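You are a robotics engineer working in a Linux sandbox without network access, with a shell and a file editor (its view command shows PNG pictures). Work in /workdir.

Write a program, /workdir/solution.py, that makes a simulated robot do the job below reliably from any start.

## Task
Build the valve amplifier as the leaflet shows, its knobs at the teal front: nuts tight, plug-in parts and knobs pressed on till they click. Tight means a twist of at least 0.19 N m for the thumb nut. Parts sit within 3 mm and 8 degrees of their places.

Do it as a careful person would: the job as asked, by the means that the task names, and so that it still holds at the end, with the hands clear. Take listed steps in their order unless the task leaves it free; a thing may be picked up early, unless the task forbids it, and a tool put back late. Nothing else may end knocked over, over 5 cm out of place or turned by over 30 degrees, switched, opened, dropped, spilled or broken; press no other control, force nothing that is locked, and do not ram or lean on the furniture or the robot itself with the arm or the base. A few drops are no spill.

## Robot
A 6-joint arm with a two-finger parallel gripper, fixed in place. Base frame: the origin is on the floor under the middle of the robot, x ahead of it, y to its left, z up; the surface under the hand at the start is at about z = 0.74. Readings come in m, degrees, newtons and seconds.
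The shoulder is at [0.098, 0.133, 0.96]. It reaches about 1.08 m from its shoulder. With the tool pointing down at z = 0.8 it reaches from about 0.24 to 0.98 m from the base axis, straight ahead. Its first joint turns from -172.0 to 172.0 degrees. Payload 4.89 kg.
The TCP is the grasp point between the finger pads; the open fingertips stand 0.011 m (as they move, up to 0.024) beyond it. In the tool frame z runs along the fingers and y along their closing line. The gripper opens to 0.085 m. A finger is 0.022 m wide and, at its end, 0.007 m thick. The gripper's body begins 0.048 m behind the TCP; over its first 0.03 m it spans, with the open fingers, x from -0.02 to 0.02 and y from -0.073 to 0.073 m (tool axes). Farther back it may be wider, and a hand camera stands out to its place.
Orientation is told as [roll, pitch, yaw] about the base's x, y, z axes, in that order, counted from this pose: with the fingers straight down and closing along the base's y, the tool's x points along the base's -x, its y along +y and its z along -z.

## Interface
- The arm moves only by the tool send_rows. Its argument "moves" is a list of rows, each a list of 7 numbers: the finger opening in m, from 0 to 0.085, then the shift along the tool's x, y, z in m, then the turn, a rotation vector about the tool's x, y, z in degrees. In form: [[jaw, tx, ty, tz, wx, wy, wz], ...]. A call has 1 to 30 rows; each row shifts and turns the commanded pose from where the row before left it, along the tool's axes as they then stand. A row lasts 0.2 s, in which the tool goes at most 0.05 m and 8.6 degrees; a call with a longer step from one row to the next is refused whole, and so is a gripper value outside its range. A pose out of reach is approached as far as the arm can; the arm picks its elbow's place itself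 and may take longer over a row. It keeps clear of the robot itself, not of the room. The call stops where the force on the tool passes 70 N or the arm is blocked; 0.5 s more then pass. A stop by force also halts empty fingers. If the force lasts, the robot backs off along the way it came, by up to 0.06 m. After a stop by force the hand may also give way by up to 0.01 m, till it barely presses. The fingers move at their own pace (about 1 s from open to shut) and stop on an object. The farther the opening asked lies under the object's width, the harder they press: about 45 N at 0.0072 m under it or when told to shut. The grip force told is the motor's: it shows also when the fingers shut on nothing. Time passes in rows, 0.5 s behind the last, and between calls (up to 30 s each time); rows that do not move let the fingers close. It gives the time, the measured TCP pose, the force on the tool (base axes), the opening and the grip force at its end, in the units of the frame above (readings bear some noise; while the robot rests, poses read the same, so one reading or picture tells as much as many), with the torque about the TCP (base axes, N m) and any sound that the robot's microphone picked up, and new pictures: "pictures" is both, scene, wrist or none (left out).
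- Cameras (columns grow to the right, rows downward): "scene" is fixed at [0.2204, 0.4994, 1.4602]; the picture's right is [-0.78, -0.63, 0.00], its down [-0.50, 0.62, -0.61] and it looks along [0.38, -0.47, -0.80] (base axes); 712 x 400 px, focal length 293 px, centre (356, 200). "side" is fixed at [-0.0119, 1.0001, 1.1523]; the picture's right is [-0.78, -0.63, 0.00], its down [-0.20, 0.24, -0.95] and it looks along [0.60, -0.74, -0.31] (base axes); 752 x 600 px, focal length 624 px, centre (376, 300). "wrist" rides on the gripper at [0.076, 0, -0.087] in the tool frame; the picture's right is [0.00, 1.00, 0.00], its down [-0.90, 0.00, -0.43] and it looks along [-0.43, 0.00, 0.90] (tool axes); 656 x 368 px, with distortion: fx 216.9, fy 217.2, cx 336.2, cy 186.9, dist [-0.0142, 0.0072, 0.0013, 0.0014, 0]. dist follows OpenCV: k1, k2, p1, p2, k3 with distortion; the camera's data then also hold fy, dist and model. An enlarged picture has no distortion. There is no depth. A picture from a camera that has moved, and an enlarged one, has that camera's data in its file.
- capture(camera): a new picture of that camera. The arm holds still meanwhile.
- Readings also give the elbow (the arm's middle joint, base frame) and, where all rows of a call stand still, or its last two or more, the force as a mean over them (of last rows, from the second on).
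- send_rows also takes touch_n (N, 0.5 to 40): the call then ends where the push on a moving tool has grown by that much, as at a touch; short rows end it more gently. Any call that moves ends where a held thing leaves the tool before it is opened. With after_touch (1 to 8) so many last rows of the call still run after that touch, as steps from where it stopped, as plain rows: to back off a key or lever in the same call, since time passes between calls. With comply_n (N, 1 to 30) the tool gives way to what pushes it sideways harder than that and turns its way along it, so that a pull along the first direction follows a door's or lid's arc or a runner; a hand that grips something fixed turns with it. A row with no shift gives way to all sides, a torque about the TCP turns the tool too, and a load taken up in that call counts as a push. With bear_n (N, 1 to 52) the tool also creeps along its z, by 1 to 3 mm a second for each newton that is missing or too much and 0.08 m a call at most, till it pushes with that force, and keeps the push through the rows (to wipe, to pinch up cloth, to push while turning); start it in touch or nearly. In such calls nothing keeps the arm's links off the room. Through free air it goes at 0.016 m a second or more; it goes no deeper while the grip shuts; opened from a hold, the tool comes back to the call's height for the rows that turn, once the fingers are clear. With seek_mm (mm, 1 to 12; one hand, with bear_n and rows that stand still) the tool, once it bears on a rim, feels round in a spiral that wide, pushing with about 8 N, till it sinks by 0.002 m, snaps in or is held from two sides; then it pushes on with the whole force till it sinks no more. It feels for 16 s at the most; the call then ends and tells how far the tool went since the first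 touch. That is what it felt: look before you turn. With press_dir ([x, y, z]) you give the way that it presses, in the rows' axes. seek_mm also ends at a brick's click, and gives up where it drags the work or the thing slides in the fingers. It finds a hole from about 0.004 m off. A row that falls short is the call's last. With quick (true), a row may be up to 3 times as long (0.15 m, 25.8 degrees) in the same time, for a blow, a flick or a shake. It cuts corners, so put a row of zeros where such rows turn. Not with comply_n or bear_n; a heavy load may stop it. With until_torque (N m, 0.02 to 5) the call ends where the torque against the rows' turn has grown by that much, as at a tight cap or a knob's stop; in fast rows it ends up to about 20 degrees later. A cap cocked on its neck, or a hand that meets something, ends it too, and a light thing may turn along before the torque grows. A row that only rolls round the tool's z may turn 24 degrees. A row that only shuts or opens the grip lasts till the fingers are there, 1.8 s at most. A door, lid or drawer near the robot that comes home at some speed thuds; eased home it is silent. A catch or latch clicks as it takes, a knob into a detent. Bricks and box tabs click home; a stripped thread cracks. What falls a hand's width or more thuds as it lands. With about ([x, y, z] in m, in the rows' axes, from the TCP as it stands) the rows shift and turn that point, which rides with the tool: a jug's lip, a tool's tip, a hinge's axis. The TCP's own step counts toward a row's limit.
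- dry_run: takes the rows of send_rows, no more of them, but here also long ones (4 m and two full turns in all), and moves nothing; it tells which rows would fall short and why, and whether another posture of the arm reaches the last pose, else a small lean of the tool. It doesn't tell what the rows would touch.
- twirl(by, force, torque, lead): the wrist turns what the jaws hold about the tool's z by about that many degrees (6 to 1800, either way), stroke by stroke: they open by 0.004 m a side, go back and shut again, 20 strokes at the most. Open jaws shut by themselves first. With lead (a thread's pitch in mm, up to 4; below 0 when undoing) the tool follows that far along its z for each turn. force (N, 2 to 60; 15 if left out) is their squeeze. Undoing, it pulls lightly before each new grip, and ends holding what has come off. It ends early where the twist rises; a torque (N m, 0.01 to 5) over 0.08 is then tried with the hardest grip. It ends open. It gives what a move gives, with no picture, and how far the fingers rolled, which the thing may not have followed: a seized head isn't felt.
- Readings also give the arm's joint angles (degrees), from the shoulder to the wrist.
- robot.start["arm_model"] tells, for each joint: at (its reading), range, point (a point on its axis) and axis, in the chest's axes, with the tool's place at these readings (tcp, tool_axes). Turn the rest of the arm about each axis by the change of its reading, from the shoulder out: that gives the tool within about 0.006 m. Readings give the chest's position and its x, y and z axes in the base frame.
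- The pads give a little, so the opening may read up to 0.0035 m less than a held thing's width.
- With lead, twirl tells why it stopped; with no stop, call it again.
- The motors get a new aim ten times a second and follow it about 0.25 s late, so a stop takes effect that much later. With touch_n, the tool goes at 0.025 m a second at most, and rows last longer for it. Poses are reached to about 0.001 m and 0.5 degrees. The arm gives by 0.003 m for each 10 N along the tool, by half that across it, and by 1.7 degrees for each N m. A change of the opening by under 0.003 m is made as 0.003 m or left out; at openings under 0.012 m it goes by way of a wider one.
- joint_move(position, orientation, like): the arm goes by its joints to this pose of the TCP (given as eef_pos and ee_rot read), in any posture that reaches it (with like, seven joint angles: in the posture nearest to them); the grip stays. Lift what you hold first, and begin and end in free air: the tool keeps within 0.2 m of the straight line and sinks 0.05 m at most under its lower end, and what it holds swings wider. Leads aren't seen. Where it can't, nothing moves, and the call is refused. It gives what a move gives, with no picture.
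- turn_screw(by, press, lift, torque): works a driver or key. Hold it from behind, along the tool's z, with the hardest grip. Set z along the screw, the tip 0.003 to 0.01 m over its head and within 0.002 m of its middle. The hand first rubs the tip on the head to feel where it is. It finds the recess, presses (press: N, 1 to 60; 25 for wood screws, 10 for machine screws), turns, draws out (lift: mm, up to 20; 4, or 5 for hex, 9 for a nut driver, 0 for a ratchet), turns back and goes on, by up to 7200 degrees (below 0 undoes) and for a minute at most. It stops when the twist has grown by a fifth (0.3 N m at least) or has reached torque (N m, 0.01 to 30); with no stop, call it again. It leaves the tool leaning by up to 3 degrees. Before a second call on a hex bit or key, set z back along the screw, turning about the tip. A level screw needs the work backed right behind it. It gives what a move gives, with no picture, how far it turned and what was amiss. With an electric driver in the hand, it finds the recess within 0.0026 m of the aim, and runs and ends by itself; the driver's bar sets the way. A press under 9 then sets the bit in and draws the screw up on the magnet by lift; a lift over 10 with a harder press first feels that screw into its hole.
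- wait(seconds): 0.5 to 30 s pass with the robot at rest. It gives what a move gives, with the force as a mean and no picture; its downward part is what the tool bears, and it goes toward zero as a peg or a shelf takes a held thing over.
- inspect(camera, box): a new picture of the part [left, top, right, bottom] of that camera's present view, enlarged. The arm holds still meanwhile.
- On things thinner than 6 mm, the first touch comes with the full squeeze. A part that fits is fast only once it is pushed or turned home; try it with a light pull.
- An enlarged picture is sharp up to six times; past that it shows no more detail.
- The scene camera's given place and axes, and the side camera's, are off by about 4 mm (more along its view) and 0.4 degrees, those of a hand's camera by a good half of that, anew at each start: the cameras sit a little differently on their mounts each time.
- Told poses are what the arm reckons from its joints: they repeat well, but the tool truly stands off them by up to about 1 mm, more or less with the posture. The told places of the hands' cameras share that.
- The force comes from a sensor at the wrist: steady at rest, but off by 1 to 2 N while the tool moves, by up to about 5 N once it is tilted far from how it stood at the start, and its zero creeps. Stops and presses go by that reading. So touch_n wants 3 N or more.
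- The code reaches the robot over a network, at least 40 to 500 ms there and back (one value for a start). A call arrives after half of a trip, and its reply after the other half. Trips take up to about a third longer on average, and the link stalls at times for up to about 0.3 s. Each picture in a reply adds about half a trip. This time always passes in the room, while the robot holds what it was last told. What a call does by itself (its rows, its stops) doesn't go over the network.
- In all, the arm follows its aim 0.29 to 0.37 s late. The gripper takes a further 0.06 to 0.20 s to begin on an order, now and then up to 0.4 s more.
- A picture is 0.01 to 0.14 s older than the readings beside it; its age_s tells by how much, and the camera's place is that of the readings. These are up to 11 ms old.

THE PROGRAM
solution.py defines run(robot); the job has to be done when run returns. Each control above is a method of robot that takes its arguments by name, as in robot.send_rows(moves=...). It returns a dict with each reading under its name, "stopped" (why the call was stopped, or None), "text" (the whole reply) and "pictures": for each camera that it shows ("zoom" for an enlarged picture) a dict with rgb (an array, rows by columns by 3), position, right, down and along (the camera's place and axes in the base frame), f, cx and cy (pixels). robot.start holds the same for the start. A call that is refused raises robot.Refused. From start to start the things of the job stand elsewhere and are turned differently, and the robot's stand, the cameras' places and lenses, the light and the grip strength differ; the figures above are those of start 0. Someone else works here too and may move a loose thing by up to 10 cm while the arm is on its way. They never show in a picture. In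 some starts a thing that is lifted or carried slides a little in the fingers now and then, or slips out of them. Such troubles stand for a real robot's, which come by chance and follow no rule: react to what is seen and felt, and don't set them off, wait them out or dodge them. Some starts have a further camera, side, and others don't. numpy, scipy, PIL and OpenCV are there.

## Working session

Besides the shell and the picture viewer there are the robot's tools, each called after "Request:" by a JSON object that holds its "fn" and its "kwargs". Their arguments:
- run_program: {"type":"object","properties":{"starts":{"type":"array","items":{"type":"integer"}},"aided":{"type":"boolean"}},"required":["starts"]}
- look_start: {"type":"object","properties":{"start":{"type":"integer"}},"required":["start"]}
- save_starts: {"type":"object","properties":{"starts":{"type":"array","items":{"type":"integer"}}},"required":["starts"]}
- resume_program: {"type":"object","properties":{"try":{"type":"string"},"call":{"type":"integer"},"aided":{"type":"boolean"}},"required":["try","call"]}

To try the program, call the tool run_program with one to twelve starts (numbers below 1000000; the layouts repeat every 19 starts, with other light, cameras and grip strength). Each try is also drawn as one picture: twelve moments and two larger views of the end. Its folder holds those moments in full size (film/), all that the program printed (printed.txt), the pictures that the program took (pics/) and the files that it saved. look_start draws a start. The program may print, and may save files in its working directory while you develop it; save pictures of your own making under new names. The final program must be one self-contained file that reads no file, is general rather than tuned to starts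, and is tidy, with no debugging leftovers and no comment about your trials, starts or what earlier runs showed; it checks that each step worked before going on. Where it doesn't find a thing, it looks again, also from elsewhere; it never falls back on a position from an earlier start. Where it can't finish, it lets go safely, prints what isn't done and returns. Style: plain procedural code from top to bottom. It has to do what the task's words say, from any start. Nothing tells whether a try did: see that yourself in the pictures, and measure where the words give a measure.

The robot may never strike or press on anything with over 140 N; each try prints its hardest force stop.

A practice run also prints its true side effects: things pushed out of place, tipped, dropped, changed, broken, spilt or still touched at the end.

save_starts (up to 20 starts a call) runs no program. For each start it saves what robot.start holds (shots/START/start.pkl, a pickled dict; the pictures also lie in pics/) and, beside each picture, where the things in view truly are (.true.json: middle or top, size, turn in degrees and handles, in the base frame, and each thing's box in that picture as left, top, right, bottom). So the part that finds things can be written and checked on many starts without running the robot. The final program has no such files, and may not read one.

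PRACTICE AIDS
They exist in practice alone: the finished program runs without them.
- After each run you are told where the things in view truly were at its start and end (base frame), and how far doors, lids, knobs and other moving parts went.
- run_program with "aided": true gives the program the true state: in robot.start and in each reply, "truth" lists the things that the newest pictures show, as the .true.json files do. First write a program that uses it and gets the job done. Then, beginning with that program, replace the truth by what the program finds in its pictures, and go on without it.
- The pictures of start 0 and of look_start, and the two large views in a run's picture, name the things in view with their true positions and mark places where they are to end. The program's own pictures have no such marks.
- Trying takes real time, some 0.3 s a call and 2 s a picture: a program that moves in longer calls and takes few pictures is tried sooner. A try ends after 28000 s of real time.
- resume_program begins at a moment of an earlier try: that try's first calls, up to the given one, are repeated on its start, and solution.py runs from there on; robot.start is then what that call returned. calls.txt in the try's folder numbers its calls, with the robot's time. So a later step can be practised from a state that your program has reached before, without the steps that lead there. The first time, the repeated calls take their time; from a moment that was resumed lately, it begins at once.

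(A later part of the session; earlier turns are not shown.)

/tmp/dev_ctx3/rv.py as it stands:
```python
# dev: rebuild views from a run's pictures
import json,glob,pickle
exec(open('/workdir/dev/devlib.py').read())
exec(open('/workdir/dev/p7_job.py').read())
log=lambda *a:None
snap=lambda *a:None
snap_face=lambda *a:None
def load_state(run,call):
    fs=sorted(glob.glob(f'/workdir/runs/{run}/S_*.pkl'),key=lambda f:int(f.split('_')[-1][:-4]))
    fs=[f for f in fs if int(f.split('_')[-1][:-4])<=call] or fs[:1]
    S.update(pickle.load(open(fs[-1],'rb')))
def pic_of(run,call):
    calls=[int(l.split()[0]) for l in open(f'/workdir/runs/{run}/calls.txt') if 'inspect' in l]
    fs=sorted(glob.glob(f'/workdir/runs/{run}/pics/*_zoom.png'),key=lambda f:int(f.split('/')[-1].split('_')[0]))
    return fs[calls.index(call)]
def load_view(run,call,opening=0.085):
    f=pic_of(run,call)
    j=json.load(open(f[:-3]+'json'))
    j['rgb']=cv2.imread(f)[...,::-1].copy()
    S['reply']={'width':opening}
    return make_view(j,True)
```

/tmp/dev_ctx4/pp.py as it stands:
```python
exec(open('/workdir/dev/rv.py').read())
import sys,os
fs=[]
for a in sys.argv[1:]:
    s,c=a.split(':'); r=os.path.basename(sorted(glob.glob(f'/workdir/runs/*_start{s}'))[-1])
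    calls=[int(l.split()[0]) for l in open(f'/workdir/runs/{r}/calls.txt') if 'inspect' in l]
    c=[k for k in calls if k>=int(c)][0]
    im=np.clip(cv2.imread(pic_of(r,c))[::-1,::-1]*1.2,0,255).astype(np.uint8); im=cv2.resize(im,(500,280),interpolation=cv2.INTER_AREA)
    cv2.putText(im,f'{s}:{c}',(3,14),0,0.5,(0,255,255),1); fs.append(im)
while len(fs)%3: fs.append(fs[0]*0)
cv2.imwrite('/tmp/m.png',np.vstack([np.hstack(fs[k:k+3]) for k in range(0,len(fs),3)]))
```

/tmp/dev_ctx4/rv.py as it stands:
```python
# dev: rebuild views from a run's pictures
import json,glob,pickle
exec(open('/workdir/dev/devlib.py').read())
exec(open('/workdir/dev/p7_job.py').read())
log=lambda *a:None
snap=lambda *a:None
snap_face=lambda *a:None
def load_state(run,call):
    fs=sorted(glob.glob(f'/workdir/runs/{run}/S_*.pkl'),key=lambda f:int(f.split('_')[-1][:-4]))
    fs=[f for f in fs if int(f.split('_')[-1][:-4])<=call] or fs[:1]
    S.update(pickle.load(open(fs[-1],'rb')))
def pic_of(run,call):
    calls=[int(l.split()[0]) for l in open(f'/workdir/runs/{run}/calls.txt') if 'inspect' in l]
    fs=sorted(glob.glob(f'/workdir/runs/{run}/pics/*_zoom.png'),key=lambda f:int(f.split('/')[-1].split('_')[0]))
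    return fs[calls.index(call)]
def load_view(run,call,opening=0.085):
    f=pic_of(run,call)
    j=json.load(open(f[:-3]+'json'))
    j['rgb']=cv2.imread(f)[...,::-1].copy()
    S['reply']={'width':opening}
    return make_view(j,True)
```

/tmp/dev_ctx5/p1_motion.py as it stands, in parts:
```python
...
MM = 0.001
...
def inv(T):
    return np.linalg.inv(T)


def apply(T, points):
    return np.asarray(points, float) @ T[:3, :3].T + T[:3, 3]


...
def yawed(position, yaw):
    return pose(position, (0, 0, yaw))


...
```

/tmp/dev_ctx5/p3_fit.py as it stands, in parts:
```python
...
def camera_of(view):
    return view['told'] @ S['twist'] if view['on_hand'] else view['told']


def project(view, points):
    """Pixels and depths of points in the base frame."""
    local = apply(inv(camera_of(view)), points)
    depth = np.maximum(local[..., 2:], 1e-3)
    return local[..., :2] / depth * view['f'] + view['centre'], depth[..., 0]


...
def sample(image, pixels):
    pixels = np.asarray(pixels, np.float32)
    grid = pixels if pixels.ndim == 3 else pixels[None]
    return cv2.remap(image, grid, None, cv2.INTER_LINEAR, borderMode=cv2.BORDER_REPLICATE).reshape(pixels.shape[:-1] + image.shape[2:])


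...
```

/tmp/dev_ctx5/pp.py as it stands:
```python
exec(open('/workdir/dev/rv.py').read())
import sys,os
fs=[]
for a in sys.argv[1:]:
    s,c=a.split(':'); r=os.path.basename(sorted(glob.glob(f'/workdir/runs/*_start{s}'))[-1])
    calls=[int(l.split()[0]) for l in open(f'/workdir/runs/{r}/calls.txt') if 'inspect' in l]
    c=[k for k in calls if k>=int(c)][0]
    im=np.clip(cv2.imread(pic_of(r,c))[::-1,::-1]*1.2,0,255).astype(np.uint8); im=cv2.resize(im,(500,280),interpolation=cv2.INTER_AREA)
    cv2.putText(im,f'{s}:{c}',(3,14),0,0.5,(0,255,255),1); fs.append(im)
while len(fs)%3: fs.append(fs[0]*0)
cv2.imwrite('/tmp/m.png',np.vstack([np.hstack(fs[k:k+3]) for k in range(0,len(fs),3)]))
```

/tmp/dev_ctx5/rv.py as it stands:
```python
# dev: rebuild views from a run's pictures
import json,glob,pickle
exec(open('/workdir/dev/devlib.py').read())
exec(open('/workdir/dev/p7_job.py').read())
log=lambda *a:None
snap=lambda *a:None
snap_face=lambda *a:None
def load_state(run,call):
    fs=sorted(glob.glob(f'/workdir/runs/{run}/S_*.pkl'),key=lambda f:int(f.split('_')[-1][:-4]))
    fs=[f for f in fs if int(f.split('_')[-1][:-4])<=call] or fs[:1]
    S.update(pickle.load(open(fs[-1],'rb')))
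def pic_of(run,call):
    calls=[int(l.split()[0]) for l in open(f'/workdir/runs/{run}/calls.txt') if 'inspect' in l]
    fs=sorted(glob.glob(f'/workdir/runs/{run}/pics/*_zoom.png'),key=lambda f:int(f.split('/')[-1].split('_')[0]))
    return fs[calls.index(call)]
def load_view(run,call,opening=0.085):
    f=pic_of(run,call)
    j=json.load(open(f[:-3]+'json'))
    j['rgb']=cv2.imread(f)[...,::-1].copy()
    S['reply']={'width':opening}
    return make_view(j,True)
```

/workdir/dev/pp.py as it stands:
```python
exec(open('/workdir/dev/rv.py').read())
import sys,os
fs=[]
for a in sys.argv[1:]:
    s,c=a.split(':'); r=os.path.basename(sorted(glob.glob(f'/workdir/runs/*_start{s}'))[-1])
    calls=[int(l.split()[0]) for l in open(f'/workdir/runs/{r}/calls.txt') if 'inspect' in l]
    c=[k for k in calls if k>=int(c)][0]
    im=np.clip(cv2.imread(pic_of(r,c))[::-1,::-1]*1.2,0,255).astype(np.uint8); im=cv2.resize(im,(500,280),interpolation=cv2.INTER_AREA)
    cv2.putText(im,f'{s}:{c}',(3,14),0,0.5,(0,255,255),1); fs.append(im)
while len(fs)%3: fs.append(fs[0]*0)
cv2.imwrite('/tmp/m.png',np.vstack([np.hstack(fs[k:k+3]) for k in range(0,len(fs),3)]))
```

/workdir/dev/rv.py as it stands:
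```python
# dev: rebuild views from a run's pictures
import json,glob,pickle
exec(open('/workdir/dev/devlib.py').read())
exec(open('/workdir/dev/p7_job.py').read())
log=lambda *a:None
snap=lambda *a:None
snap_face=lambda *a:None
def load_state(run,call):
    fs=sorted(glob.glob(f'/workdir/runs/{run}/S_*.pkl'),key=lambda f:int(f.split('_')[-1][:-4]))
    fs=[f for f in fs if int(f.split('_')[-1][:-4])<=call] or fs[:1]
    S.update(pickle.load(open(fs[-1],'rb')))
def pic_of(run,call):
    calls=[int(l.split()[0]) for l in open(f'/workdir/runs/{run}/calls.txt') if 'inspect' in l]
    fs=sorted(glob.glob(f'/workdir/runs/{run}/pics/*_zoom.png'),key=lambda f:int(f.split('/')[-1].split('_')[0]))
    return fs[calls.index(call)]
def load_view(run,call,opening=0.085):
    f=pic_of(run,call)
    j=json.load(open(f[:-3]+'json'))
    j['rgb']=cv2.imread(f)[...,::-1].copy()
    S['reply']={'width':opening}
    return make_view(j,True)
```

View /tmp/m.png

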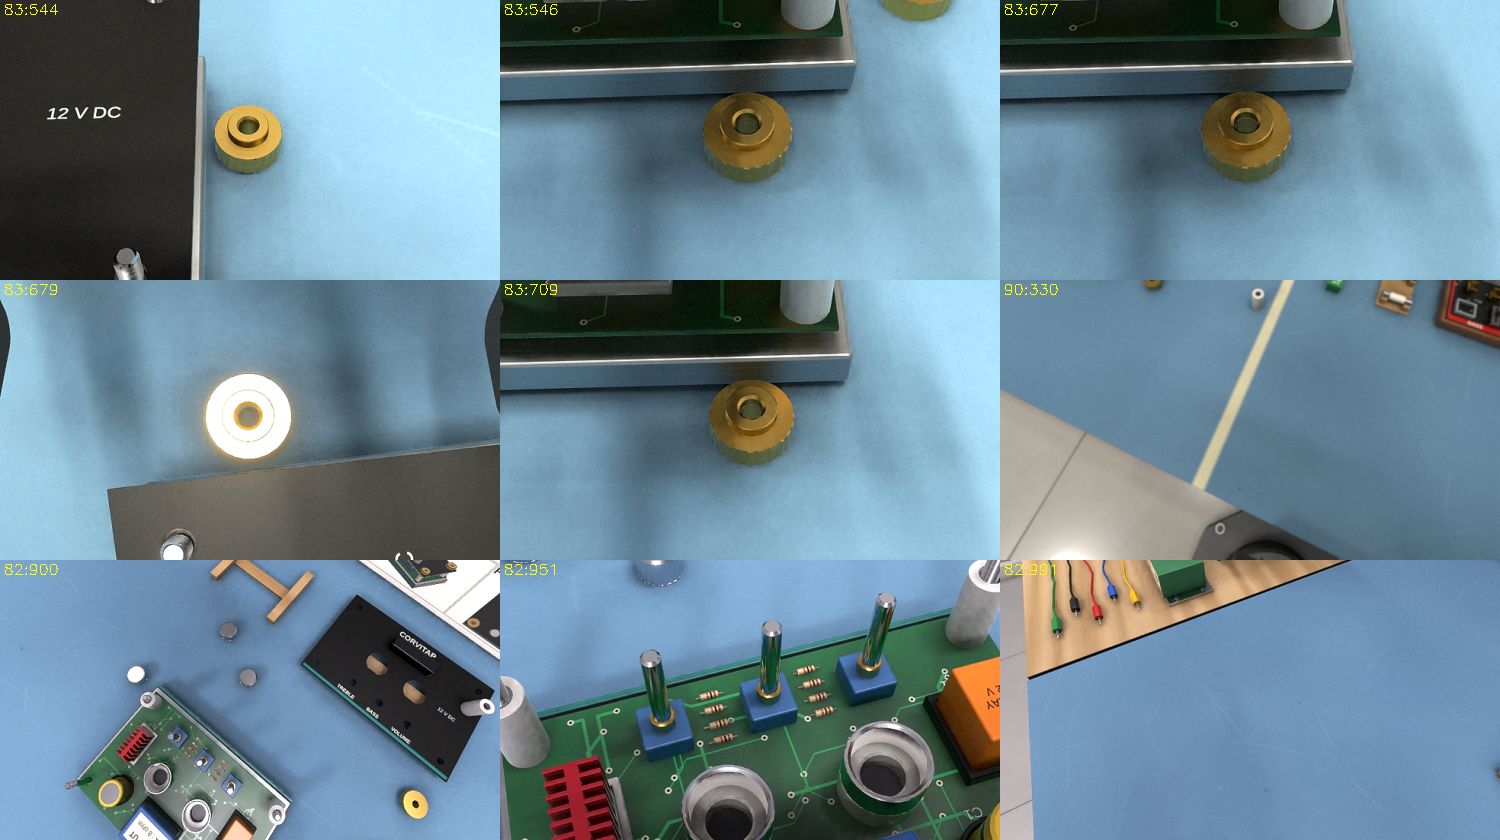

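```bash
cd /workdir; for s in 90 82; do grep -n "confirm\|INJ\|shut" runs/032_start$s/log.txt | tail -16 | cut -c1-130; done
```

```text
120:   513 c238 shut capacitor 22.10 22.00 33.40 [-2.20 0.70 0.60]
124:   536 c248 confirm capacitor 0.63 1 [2.11 -1.01 0.86] [-0.0095 -0.0034 1.00]
126:   542 c250 confirm capacitor 0.84 0.84 [-0.09 0.30 0.0000] [-0.0094 -0.0036 1.00]
127:   549 c253 shut capacitor 21.60 22.00 32.90 [-0.40 0.00 0.10]
136:   575 c268 confirm transformer 0.71 1 [-1.13 -0.12 0.0000] [0.0000 -0.0000 1.00]
139:   580 c270 confirm transformer 0.81 1 [-0.08 -0.54 0.0000] [0.0000 0.0000 1.00]
140:   587 c273 shut transformer 30.00 30.00 33.00 [0.00 0.50 1.00]
142:   589 c275 INJECTED transformer <38.4 90.0 80.4|0.0 0.0 162.6>
150:   621 c290 confirm transformer 0.33 1 [0.26 1.86 0.77] [-0.08 0.16 0.98]
162:   746 c356 confirm transformer 0.28 1 [-1.42 -2.87 -0.10] [0.11 -0.99 0.06]
169:   815 c389 confirm transformer 0.29 1 [0.57 0.49 -3.31] [-0.11 0.33 0.94]
209:   946 c450 confirm transformer 0.35 1 [2.11 6.07 -1.00] [0.99 0.0010 0.10]
215:  1016 c487 confirm transformer 0.35 0.40 [-0.67 0.94 -0.10] [0.29 -0.95 -0.09]
226:  1136 c557 confirm transformer 0.37 0.05 [-3.27 1.69 0.44] [0.30 -0.95 -0.0088]
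233:  1201 c594 confirm transformer 0.33 1 [6.21 -1.50 0.16] [1.00 -0.0066 -0.04]
245:  1328 c664 confirm transformer 0.17 0.55 [-4.50 2.64 0.31] [-0.98 -0.16 -0.09]
311:  1227 c581 shut sleeve 13.90 15.00 36.40 [-0.40 -0.80 0.70]
313:  1229 c583 INJECTED sleeve <-107.1 -190.8 117.4|0.0 -0.0 -94.7>
321:  1249 c594 confirm sleeve 0.40 0.97 [3.23 -5.13 -0.14] [-0.37 0.86 0.35]
328:  1317 c633 confirm sleeve 0.34 1 [1.87 2.08 0.33] [0.97 0.09 0.20]
335:  1384 c674 confirm sleeve 0.55 1 [2.96 1.62 -0.02] [-0.0144 -0.98 -0.21]
341:  1454 c713 confirm sleeve 0.43 0.0153 [-0.42 1.53 -2.57] [0.49 -0.09 -0.87]
348:  1520 c752 confirm sleeve 0.28 1 [-0.0182 -2.72 0.52] [0.91 -0.41 -0.10]
354:  1588 c793 confirm sleeve 0.19 0.38 [4.44 5.59 -0.75] [0.97 -0.14 0.19]
361:  1649 c832 confirm sleeve 0.31 1 [-2.67 0.38 -0.97] [0.14 0.98 -0.14]
367:  1713 c871 confirm sleeve 0.48 0.29 [-0.81 -0.15 0.0029] [-0.24 0.94 0.23]
374:  1783 c912 confirm sleeve 0.47 1 [13.74 0.69 -16.40] [1.00 -0.0063 -0.0142]
376:  1790 c914 confirm sleeve 0.24 0.62 [0.33 0.63 0.0000] [1.00 -0.0122 -0.0142]
383:  1858 c953 confirm sleeve 0.50 0.73 [0.26 6.21 0.50] [-0.13 0.98 0.14]
385:  1868 c956 confirm sleeve 0.48 1 [1.91 -0.40 -0.0000] [-0.08 0.99 0.14]
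386:  1874 c959 shut sleeve 0.00 15.00 26.40 [-2.00 0.30 1.10]
392:  1946 c999 confirm sleeve 0.40 0.39 [-6.48 -6.28 0.73] [0.51 0.73 -0.46]
```

```bash
cd /workdir; python3 dev/pp.py 90:288 90:290 90:389 82:592 82:594 82:674 91:750 91:752 91:916; grep -c . runs/032_start91/log.txt; tail -22 runs/032_start91/log.txt | grep "found nut\|confirm\|trouble" | cut -c1-150
```

```text
530
  2691 c1226 trouble the nut is not where it was
  2798 c1289 trouble no nut is to be seen
```

View /tmp/m.png

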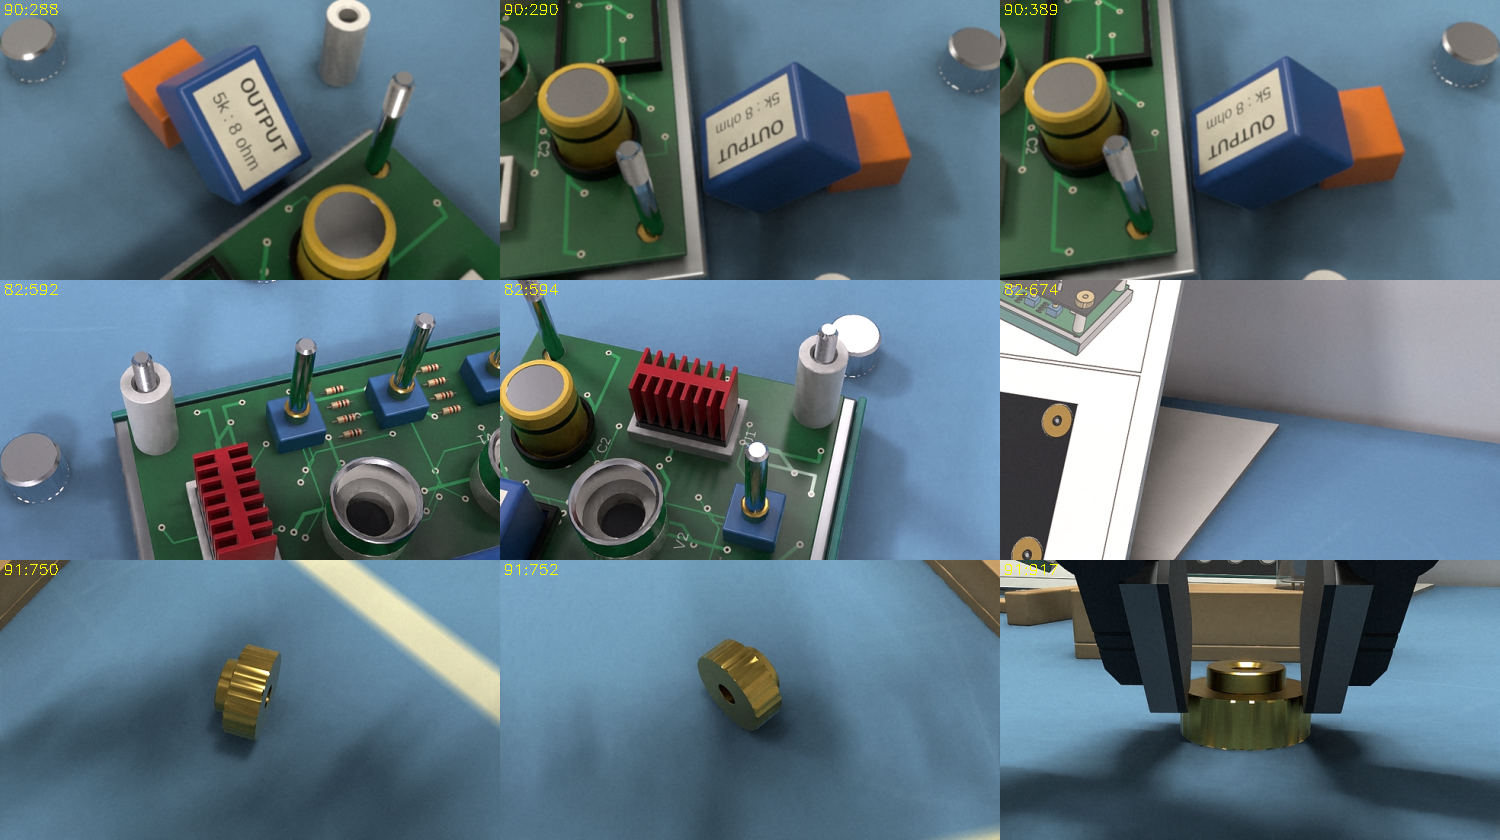

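```bash
cd /workdir; awk '/INJECTED board/{p=1} p' runs/032_start82/log.txt | grep -v "on assembly" | cut -c1-200 | head -32; echo; sed -n 349,428p runs/032_start89/log.txt | grep -v "in holder\|on assembly\|askew \[\|holder 1\|deck" | cut -c1-165
```

```text
   119 c51 INJECTED board <-93.1 -71.4 144.1|-0.0 -0.0 -94.4>
   119 c52    ! send_rows {'stopped': 'the held thing left the tool'}
   125 c53 trouble the board slipped out of the fingers
   138 c62 askew [[1.19 <597.8 443.5 790.6|-10.4 31.3 34.8>] [1.19 <598.0 443.6 790.3|-10.4 31.3 34.8>] [0.84 <590.5 441.9 841.4|-62.9 -91.0 -74.6>]]
   138 c62 found board 1.19 <598.0 443.6 790.3|-10.4 31.3 34.8>
   138 c62   truth [1.08 -0.98 0.0005] {'centre': [0.607, 0.452, 0.81], 'size': [0.18, 0.116, 0.052], 'yaw': 36.0, 'tilt': 33, 'foot_top_z': [0.74, 0.881]}
   156 c66 confirm board 0.86 1 [-0.57 0.41 -0.19] [0.44 0.31 0.84]
   156 c66 plan board True <25.0 -1.0 31.0|127.3 -127.3 -0.0> <510.5 499.5 765.6|0.0 0.0 94.4>
   156 c66 trouble there is no free way
   161 c67 plan board True <25.0 -1.0 31.0|137.9 115.7 0.0> <510.5 499.5 765.6|0.0 0.0 94.4>
   161 c67 trouble there is no free way
   166 c68 plan board True <25.0 -1.0 31.0|147.4 103.2 0.0> <510.5 499.5 765.6|0.0 0.0 94.4>
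   166 c68 trouble there is no free way
   170 c69 plan board True <25.0 -1.0 31.0|137.9 -115.7 0.0> <510.5 499.5 765.6|0.0 0.0 94.4>
   170 c69 trouble there is no free way
   175 c70 plan board True <25.0 -1.0 31.0|127.3 127.3 0.0> <510.5 499.5 765.6|0.0 0.0 94.4>
   175 c70 trouble there is no free way
   180 c71 plan board True <25.0 -1.0 31.0|127.3 -127.3 -0.0> <510.5 499.5 765.6|0.0 0.0 94.4>
   180 c71 trouble there is no free way
   185 c72 plan board True <25.0 -1.0 36.0|127.3 -127.3 -0.0> <510.5 499.5 765.6|0.0 0.0 94.4>
   185 c72 trouble there is no free way
   190 c73 plan board True <25.0 -1.0 36.0|127.3 -127.3 -0.0> <510.5 499.5 765.6|0.0 0.0 94.4>
   190 c73 trouble there is no free way
   195 c74 plan board True <25.0 -1.0 31.0|163.1 76.1 0.0> <510.5 499.5 765.6|0.0 0.0 94.4>
   205 c76 confirm board 0.92 1 [0.62 0.41 0.10] [0.43 0.32 0.84]
   208 c78 trouble the fingers met something on the way to the board
   225 c87 askew [[1.04 <588.8 449.0 792.3|-9.5 33.1 30.4>] [0.86 <588.4 448.0 796.2|-14.0 35.3 32.8>] [1.04 <588.8 449.0 792.3|-9.5 33.1 30.4>]]
   225 c87 found board 1.04 <588.8 449.0 792.3|-9.5 33.1 30.4>
   225 c87   truth [0.84 -0.16 -0.35] {'centre': [0.599, 0.456, 0.812], 'size': [0.18, 0.116, 0.052], 'yaw': 31.0, 'tilt': 34, 'foot_top_z': [0.74, 0.884]}
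   244 c91 confirm board 0.87 1 [-0.19 0.40 -0.26] [0.48 0.29 0.83]
   244 c91 plan board True <25.0 -1.0 36.0|163.1 76.1 0.0> <510.5 499.5 765.6|0.0 0.0 94.4>
   255 c93 confirm board 0.92 1 [0.50 0.80 0.40] [0.48 0.29 0.83]

  2010 c728   truth [-3.12 5.26 -0.95] {'centre': [0.26, -0.776, 0.78], 'size': [0.022, 0.022, 0.068], 'yaw': 178.0, 'tilt': 15, 'foot_top_z': [0.743, 0.817]}
  2024 c732 askew 0.33 0.48 <254.2 -775.9 752.6|-16.1 7.1 -76.2>
  2024 c732 confirm valve 0.48 1 [5.81 -0.78 6.16] [0.25 0.13 0.96]
  2024 c732 plan valve False <1.2 -4.3 63.6|-134.8 103.5 17.8> <213.5 -666.9 740.0|0.0 0.0 180.0>
  2029 c734 confirm valve 0.52 1 [-5.61 0.69 0.0000] [0.23 0.16 0.96]
  2035 c737 shut valve 21.60 22.00 38.90 [1.20 -0.40 0.10]
  2035 c738 held 0.50 [-2.38 0.32 2.06] [-0.25 -0.55 0.05]
  2045 c741 lower 6.30 [1.40 -0.50 0.10] True
  2056 c747 askew 0.17 0.35 <202.7 -635.3 746.5|-1.6 -20.7 72.2>
  2056 c747 confirm valve 0.35 1 [-20.47 25.39 4.53] [-0.28 -0.18 0.94]
  2056 c747 trouble the valve is not where it was
  2110 c780 found valve 1.02 <214.3 -669.6 751.0|-83.9 58.5 83.9>
  2110 c780   truth [1.52 0.30 -0.05] {'centre': [0.201, -0.638, 0.751], 'size': [0.022, 0.022, 0.068], 'yaw': 21.0, 'tilt': 90, 'foot_top_z': [0.735, 0.767]}
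  2124 c784 confirm valve 0.66 1 [-0.63 -0.20 0.0000] [-0.98 0.21 0.0000]
  2124 c784 plan valve False <-16.4 0.0 46.2|166.3 0.0 68.9> <549.5 -363.0 740.0|0.0 0.0 140.0>
  2128 c786 confirm valve 0.75 1 [-0.44 -0.0131 -0.0000] [-0.98 0.21 0.0000]
  2134 c789 shut valve 21.90 22.00 38.70 [2.30 0.10 -1.40]
  2134 c790 held 0.92 [-0.63 -0.08 -0.0075] [0.10 0.61 0.10]
  2144 c793 lower 6.51 [1.40 1.60 0.10] True
  2156 c799 askew 0.54 0.60 <550.2 -363.4 741.9|0.9 1.0 125.2>
  2156 c799 confirm valve 0.54 1 [1.22 -0.52 0.0000] [-0.0000 0.0000 1.00]
  2156 c799 plan valve True <0.0 0.0 64.2|68.9 166.3 0.0> <459.0 -596.0 765.0|0.0 -0.0 -11.7>
  2161 c801 confirm valve 0.56 1 [-0.34 1.09 0.0000] [0.0000 0.0000 1.00]
  2168 c804 shut valve 21.30 22.00 38.10 [1.50 -0.10 -0.60]
  2168 c805 held 0.78 [0.18 0.10 -1.66] [-0.53 -5.29 0.0129]
  2177 c810 grip valve 0.70 0.58 [1.07 -0.03 0.92] [-0.04 3.40 0.0103]
  2185 c812 lower 2.40 [0.50 -1.10 -0.80] True
  2187 c813 press 10 {} <0.4 -0.2 2.4|0.1 0.1 0.2> [-0.10 1.60 9.30] False None
  2188 c814 press 36 {} <1.7 -1.8 1.0|-0.3 -0.4 0.3> [-2.20 4.10 33.30] False None
  2190 c815 press 45 {} <2.4 -2.4 -3.8|-0.4 -0.5 0.3> [-1.50 4.90 44.90] False None
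  2196 c820 grip valve 0.65 0.51 [0.75 0.05 -4.32] [-0.03 2.43 -0.0026]
  2203 c822 lower -0.90 [2.10 -0.60 -0.60] True
  2205 c823 press 10 {} <1.6 -1.5 -3.9|-0.2 -0.5 -0.2> [3.40 -4.70 8.50] False None
  2207 c824 press 36 {} <1.6 -1.5 -4.0|-0.2 -0.5 -0.2> [0.40 2.10 35.50] False None
  2209 c825 press 45 {} <1.6 -1.5 -4.0|-0.2 -0.5 -0.2> [-0.40 3.80 42.90] False None
  2209 c825 trouble the valve does not go home
  2218 c828 lower -6.10 [1.50 -0.20 -0.60] True
  2230 c834 confirm valve 0.19 0.10 [0.05 -0.55 -0.0000] [-0.0000 -0.0000 1.00]
  2230 c834 trouble the valve is not where it was
  2277 c865 found valve 1.05 <602.8 -411.8 751.0|-102.3 40.1 102.3>
  2277 c865   truth [0.83 1.32 -0.05] {'centre': [0.577, -0.39, 0.751], 'size': [0.022, 0.022, 0.068], 'yaw': -133.0, 'tilt': 90, 'foot_top_z': [0.735, 0.767]}
  2290 c869 confirm valve 0.72 1 [-1.15 1.34 0.0000] [-0.36 0.93 0.0000]
  2290 c869 plan valve False <-16.4 0.0 46.2|0.0 135.0 0.0> <181.4 -570.8 740.0|0.0 0.0 -80.0>
  2300 c872 confirm valve 0.60 1 [-0.38 -0.06 0.0000] [-0.37 0.93 0.0000]
  2307 c875 shut valve 21.30 22.00 38.50 [2.90 -0.50 -0.30]
  2307 c876 held 0.70 [-0.44 0.12 0.13] [-0.09 -0.44 0.07]
  2321 c880 lower 1.66 [2.80 0.40 0.20] True
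  2332 c886 askew 0.58 0.50 <184.3 -571.8 742.6|-15.4 -1.8 121.1>
  2332 c886 confirm valve 0.58 1 [0.18 -0.41 0.0000] [-0.0000 -0.0000 1.00]
  2332 c886 plan valve True <0.0 0.0 64.2|109.6 142.8 0.0> <459.5 -595.7 765.0|0.0 -0.0 18.3>
  2339 c888 confirm valve 0.50 1 [-0.97 -0.69 -0.0000] [-0.0000 -0.0000 1.00]
  2345 c891 shut valve 21.90 22.00 38.70 [0.70 -0.40 0.00]
  2345 c892 held 0.66 [-1.24 0.0001 0.36] [0.17 0.20 0.0172]
  2354 c897 grip valve 0.70 0.61 [1.17 -0.25 -0.56] [0.31 1.80 -0.0155]
  2362 c899 lower 3.80 [1.40 -0.90 0.40] True
  2363 c900 press 10 {} <0.3 -1.0 3.6|-0.3 0.0 -0.1> [1.40 0.60 9.30] False None
  2363 c901    ! send_rows {'heard': 'snap'}
  2365 c901 press 36 {} <0.6 -2.2 -1.5|-0.4 -0.1 -0.0> [0.10 5.40 30.20] True None
  2370 c904 DONE valve
  2378 c908 confirm valve 0.68 1 [-1.51 0.23 0.0000] [-0.73 0.68 -0.0000]
  2378 c908 plan valve False <-16.4 0.0 46.2|166.3 0.0 68.9> <549.5 -363.0 740.0|0.0 0.0 140.0>
  2383 c910 confirm valve 0.69 1 [-1.01 0.83 0.0000] [-0.74 0.68 -0.0000]
  2389 c913 shut valve 21.30 22.00 39.30 [2.40 -0.50 -0.80]
  2389 c914 held 0.77 [-2.66 -0.10 2.85] [0.14 -0.16 0.13]
  2398 c917 lower 2.70 [0.90 1.10 0.60] True
  2410 c923 askew 0.55 0.52 <548.5 -365.6 742.3|-6.0 -16.1 -142.5>
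  2410 c923 confirm valve 0.55 1 [-0.17 0.41 -0.0000] [-0.0000 -0.0000 1.00]
  2410 c923 plan valve True <0.0 0.0 64.2|180.0 -0.0 0.0> <409.6 -598.6 765.0|-0.0 -0.0 123.3>
  2415 c925 confirm valve 0.66 1 [0.47 -0.68 0.0000] [-0.0000 -0.0000 1.00]
  2421 c928 shut valve 21.30 22.00 38.40 [1.00 -0.40 -0.30]
  2421 c929 held 0.65 [-0.42 0.22 -0.52] [-0.17 1.19 -0.0150]
```

```bash
cd /workdir; python3 dev/pp.py 89:782 89:784 89:790 89:797 89:799 89:805 89:810 89:820 89:886
```

```text
(no output)
```

View /tmp/m.png

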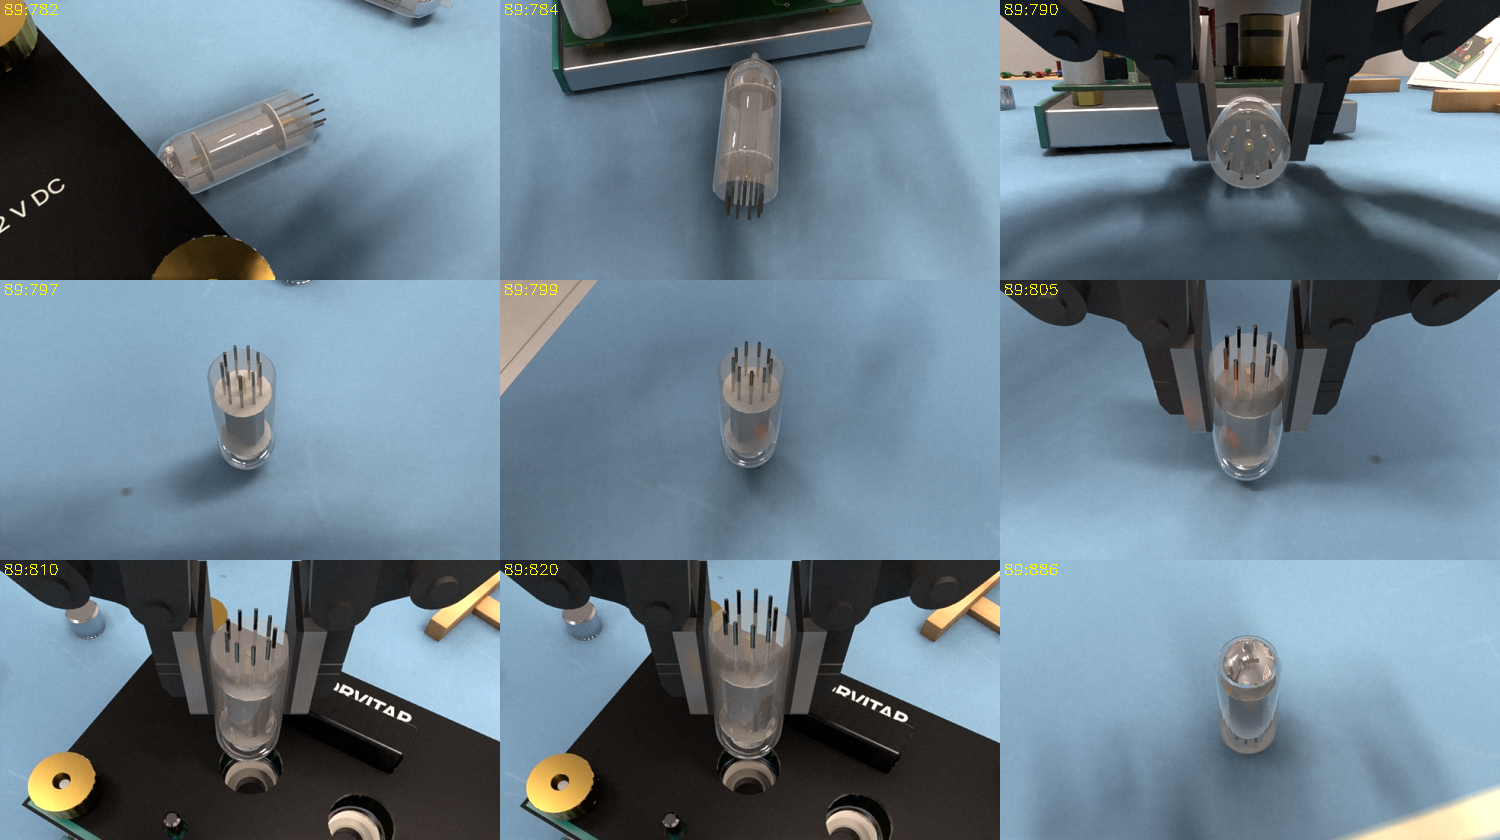

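```bash
cd /workdir; cat > /tmp/v1.py <<'E'
exec(open('/workdir/dev/rv.py').read())
def orth(run,call,c,yaw):
    load_state(run,call);v=load_view(run,call)
    T=yawed(c,yaw)
    x,y=np.meshgrid(np.arange(-45,45,0.1),np.arange(-16,16,0.1))
    im=sample(v['rgb'],project(v,apply(T,np.stack([x,y,0*x],-1)*MM))[0])[...,::-1].copy()
    im=np.clip(im*1.25,0,255).astype(np.uint8)
    for k in range(-40,45,5): cv2.line(im,(450+10*k,0),(450+10*k,14 if k%10==0 else 7),(0,255,255))
    for k in range(-15,16,5): cv2.line(im,(0,160+10*k),(10,160+10*k),(0,255,255))
    print(apply(inv(T),camera_of(v)[:3,3]).round(3))
    return im
ims=[orth('032_start89',c,(0.577,-0.39,0.751),-69) for c in (867,869,872)]+[orth('032_start89',c,(0.201,-0.638,0.751),168) for c in (782,784,786)]
cv2.imwrite('/tmp/m.png',np.hstack([np.vstack(ims[:3]),np.vstack(ims[3:])]))
E
python3 /tmp/v1.py
```

```text
[ 0.06  -0.345  0.17 ]
[ 0.035 -0.517  0.17 ]
[ 0.076 -0.439  0.194]
[-0.135 -0.139  0.17 ]
[ 0.01  -0.044  0.17 ]
[ 0.04  -0.05   0.083]
```

View /tmp/m.png

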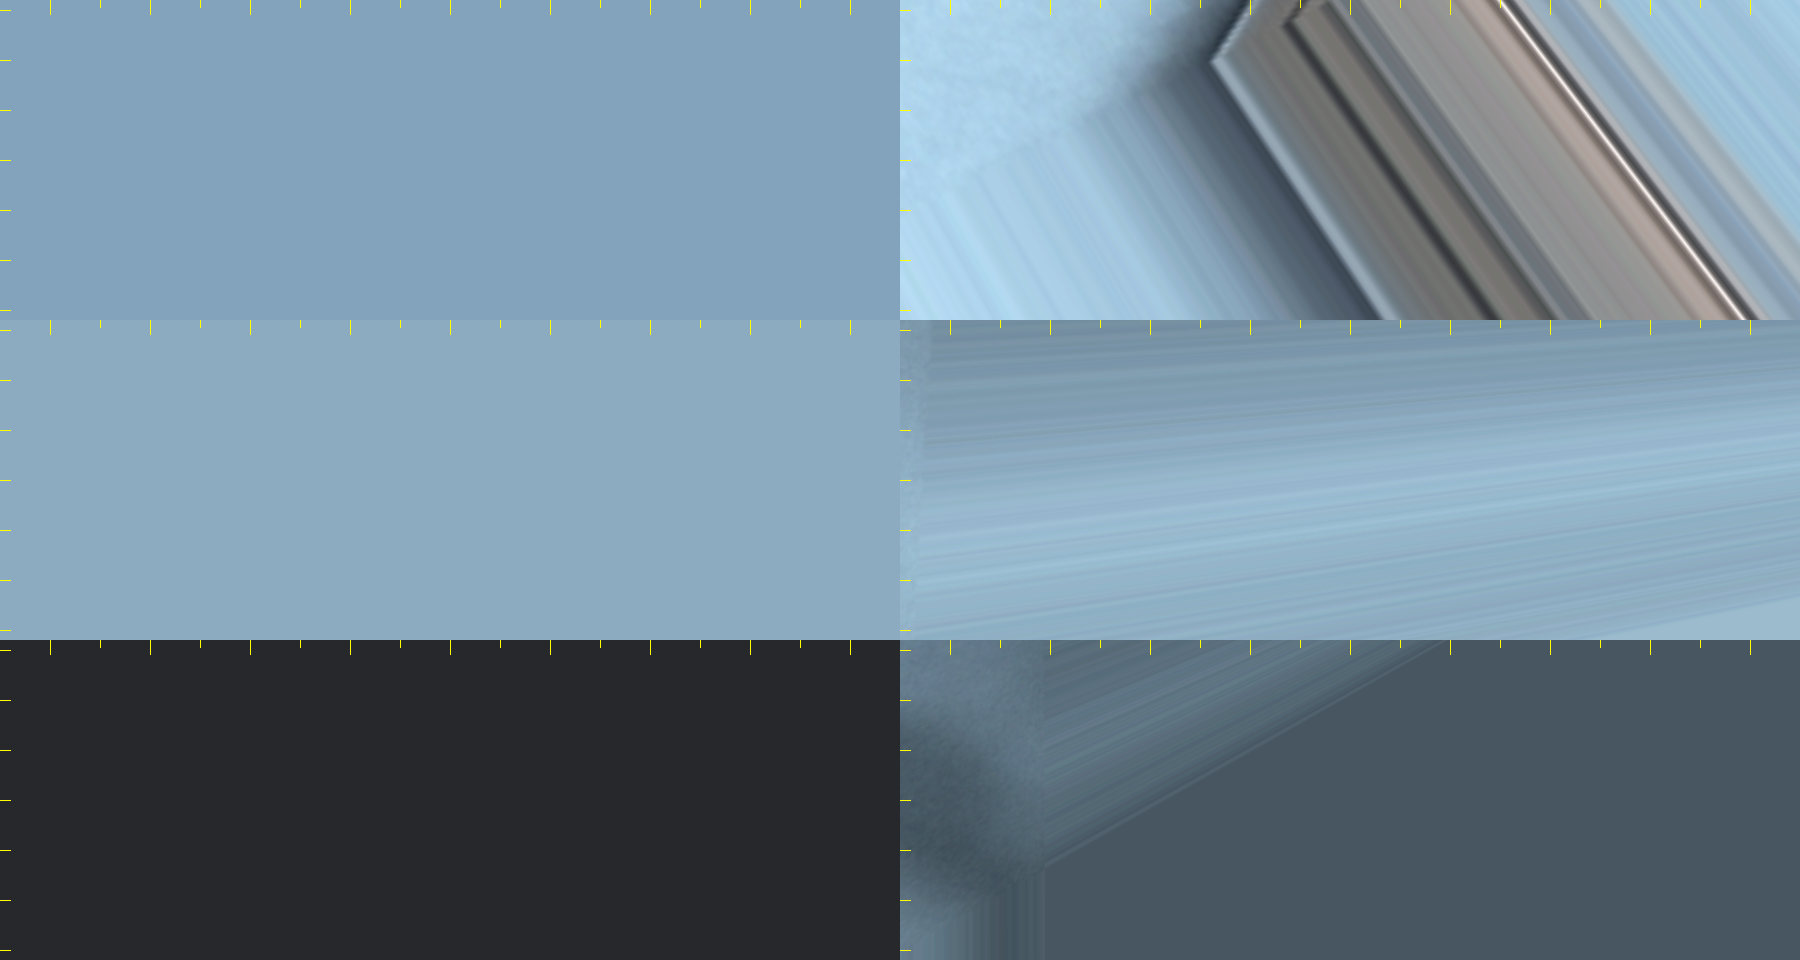

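```bash
cd /workdir; sed -i 's/^ims=.*/ims=[orth("032_start89",c,(0.201,-0.638,0.751),111) for c in (867,869,872)]+[orth("032_start89",c,(0.577,-0.39,0.751),137) for c in (906,908,910)]/' /tmp/v1.py; python3 /tmp/v1.py
```

```text
[ 0.037 -0.095  0.17 ]
[0.062 0.077 0.17 ]
[ 0.021 -0.001  0.194]
[ 0.058 -0.082  0.17 ]
[0.041 0.09  0.17 ]
[ 0.13  -0.001  0.083]
```

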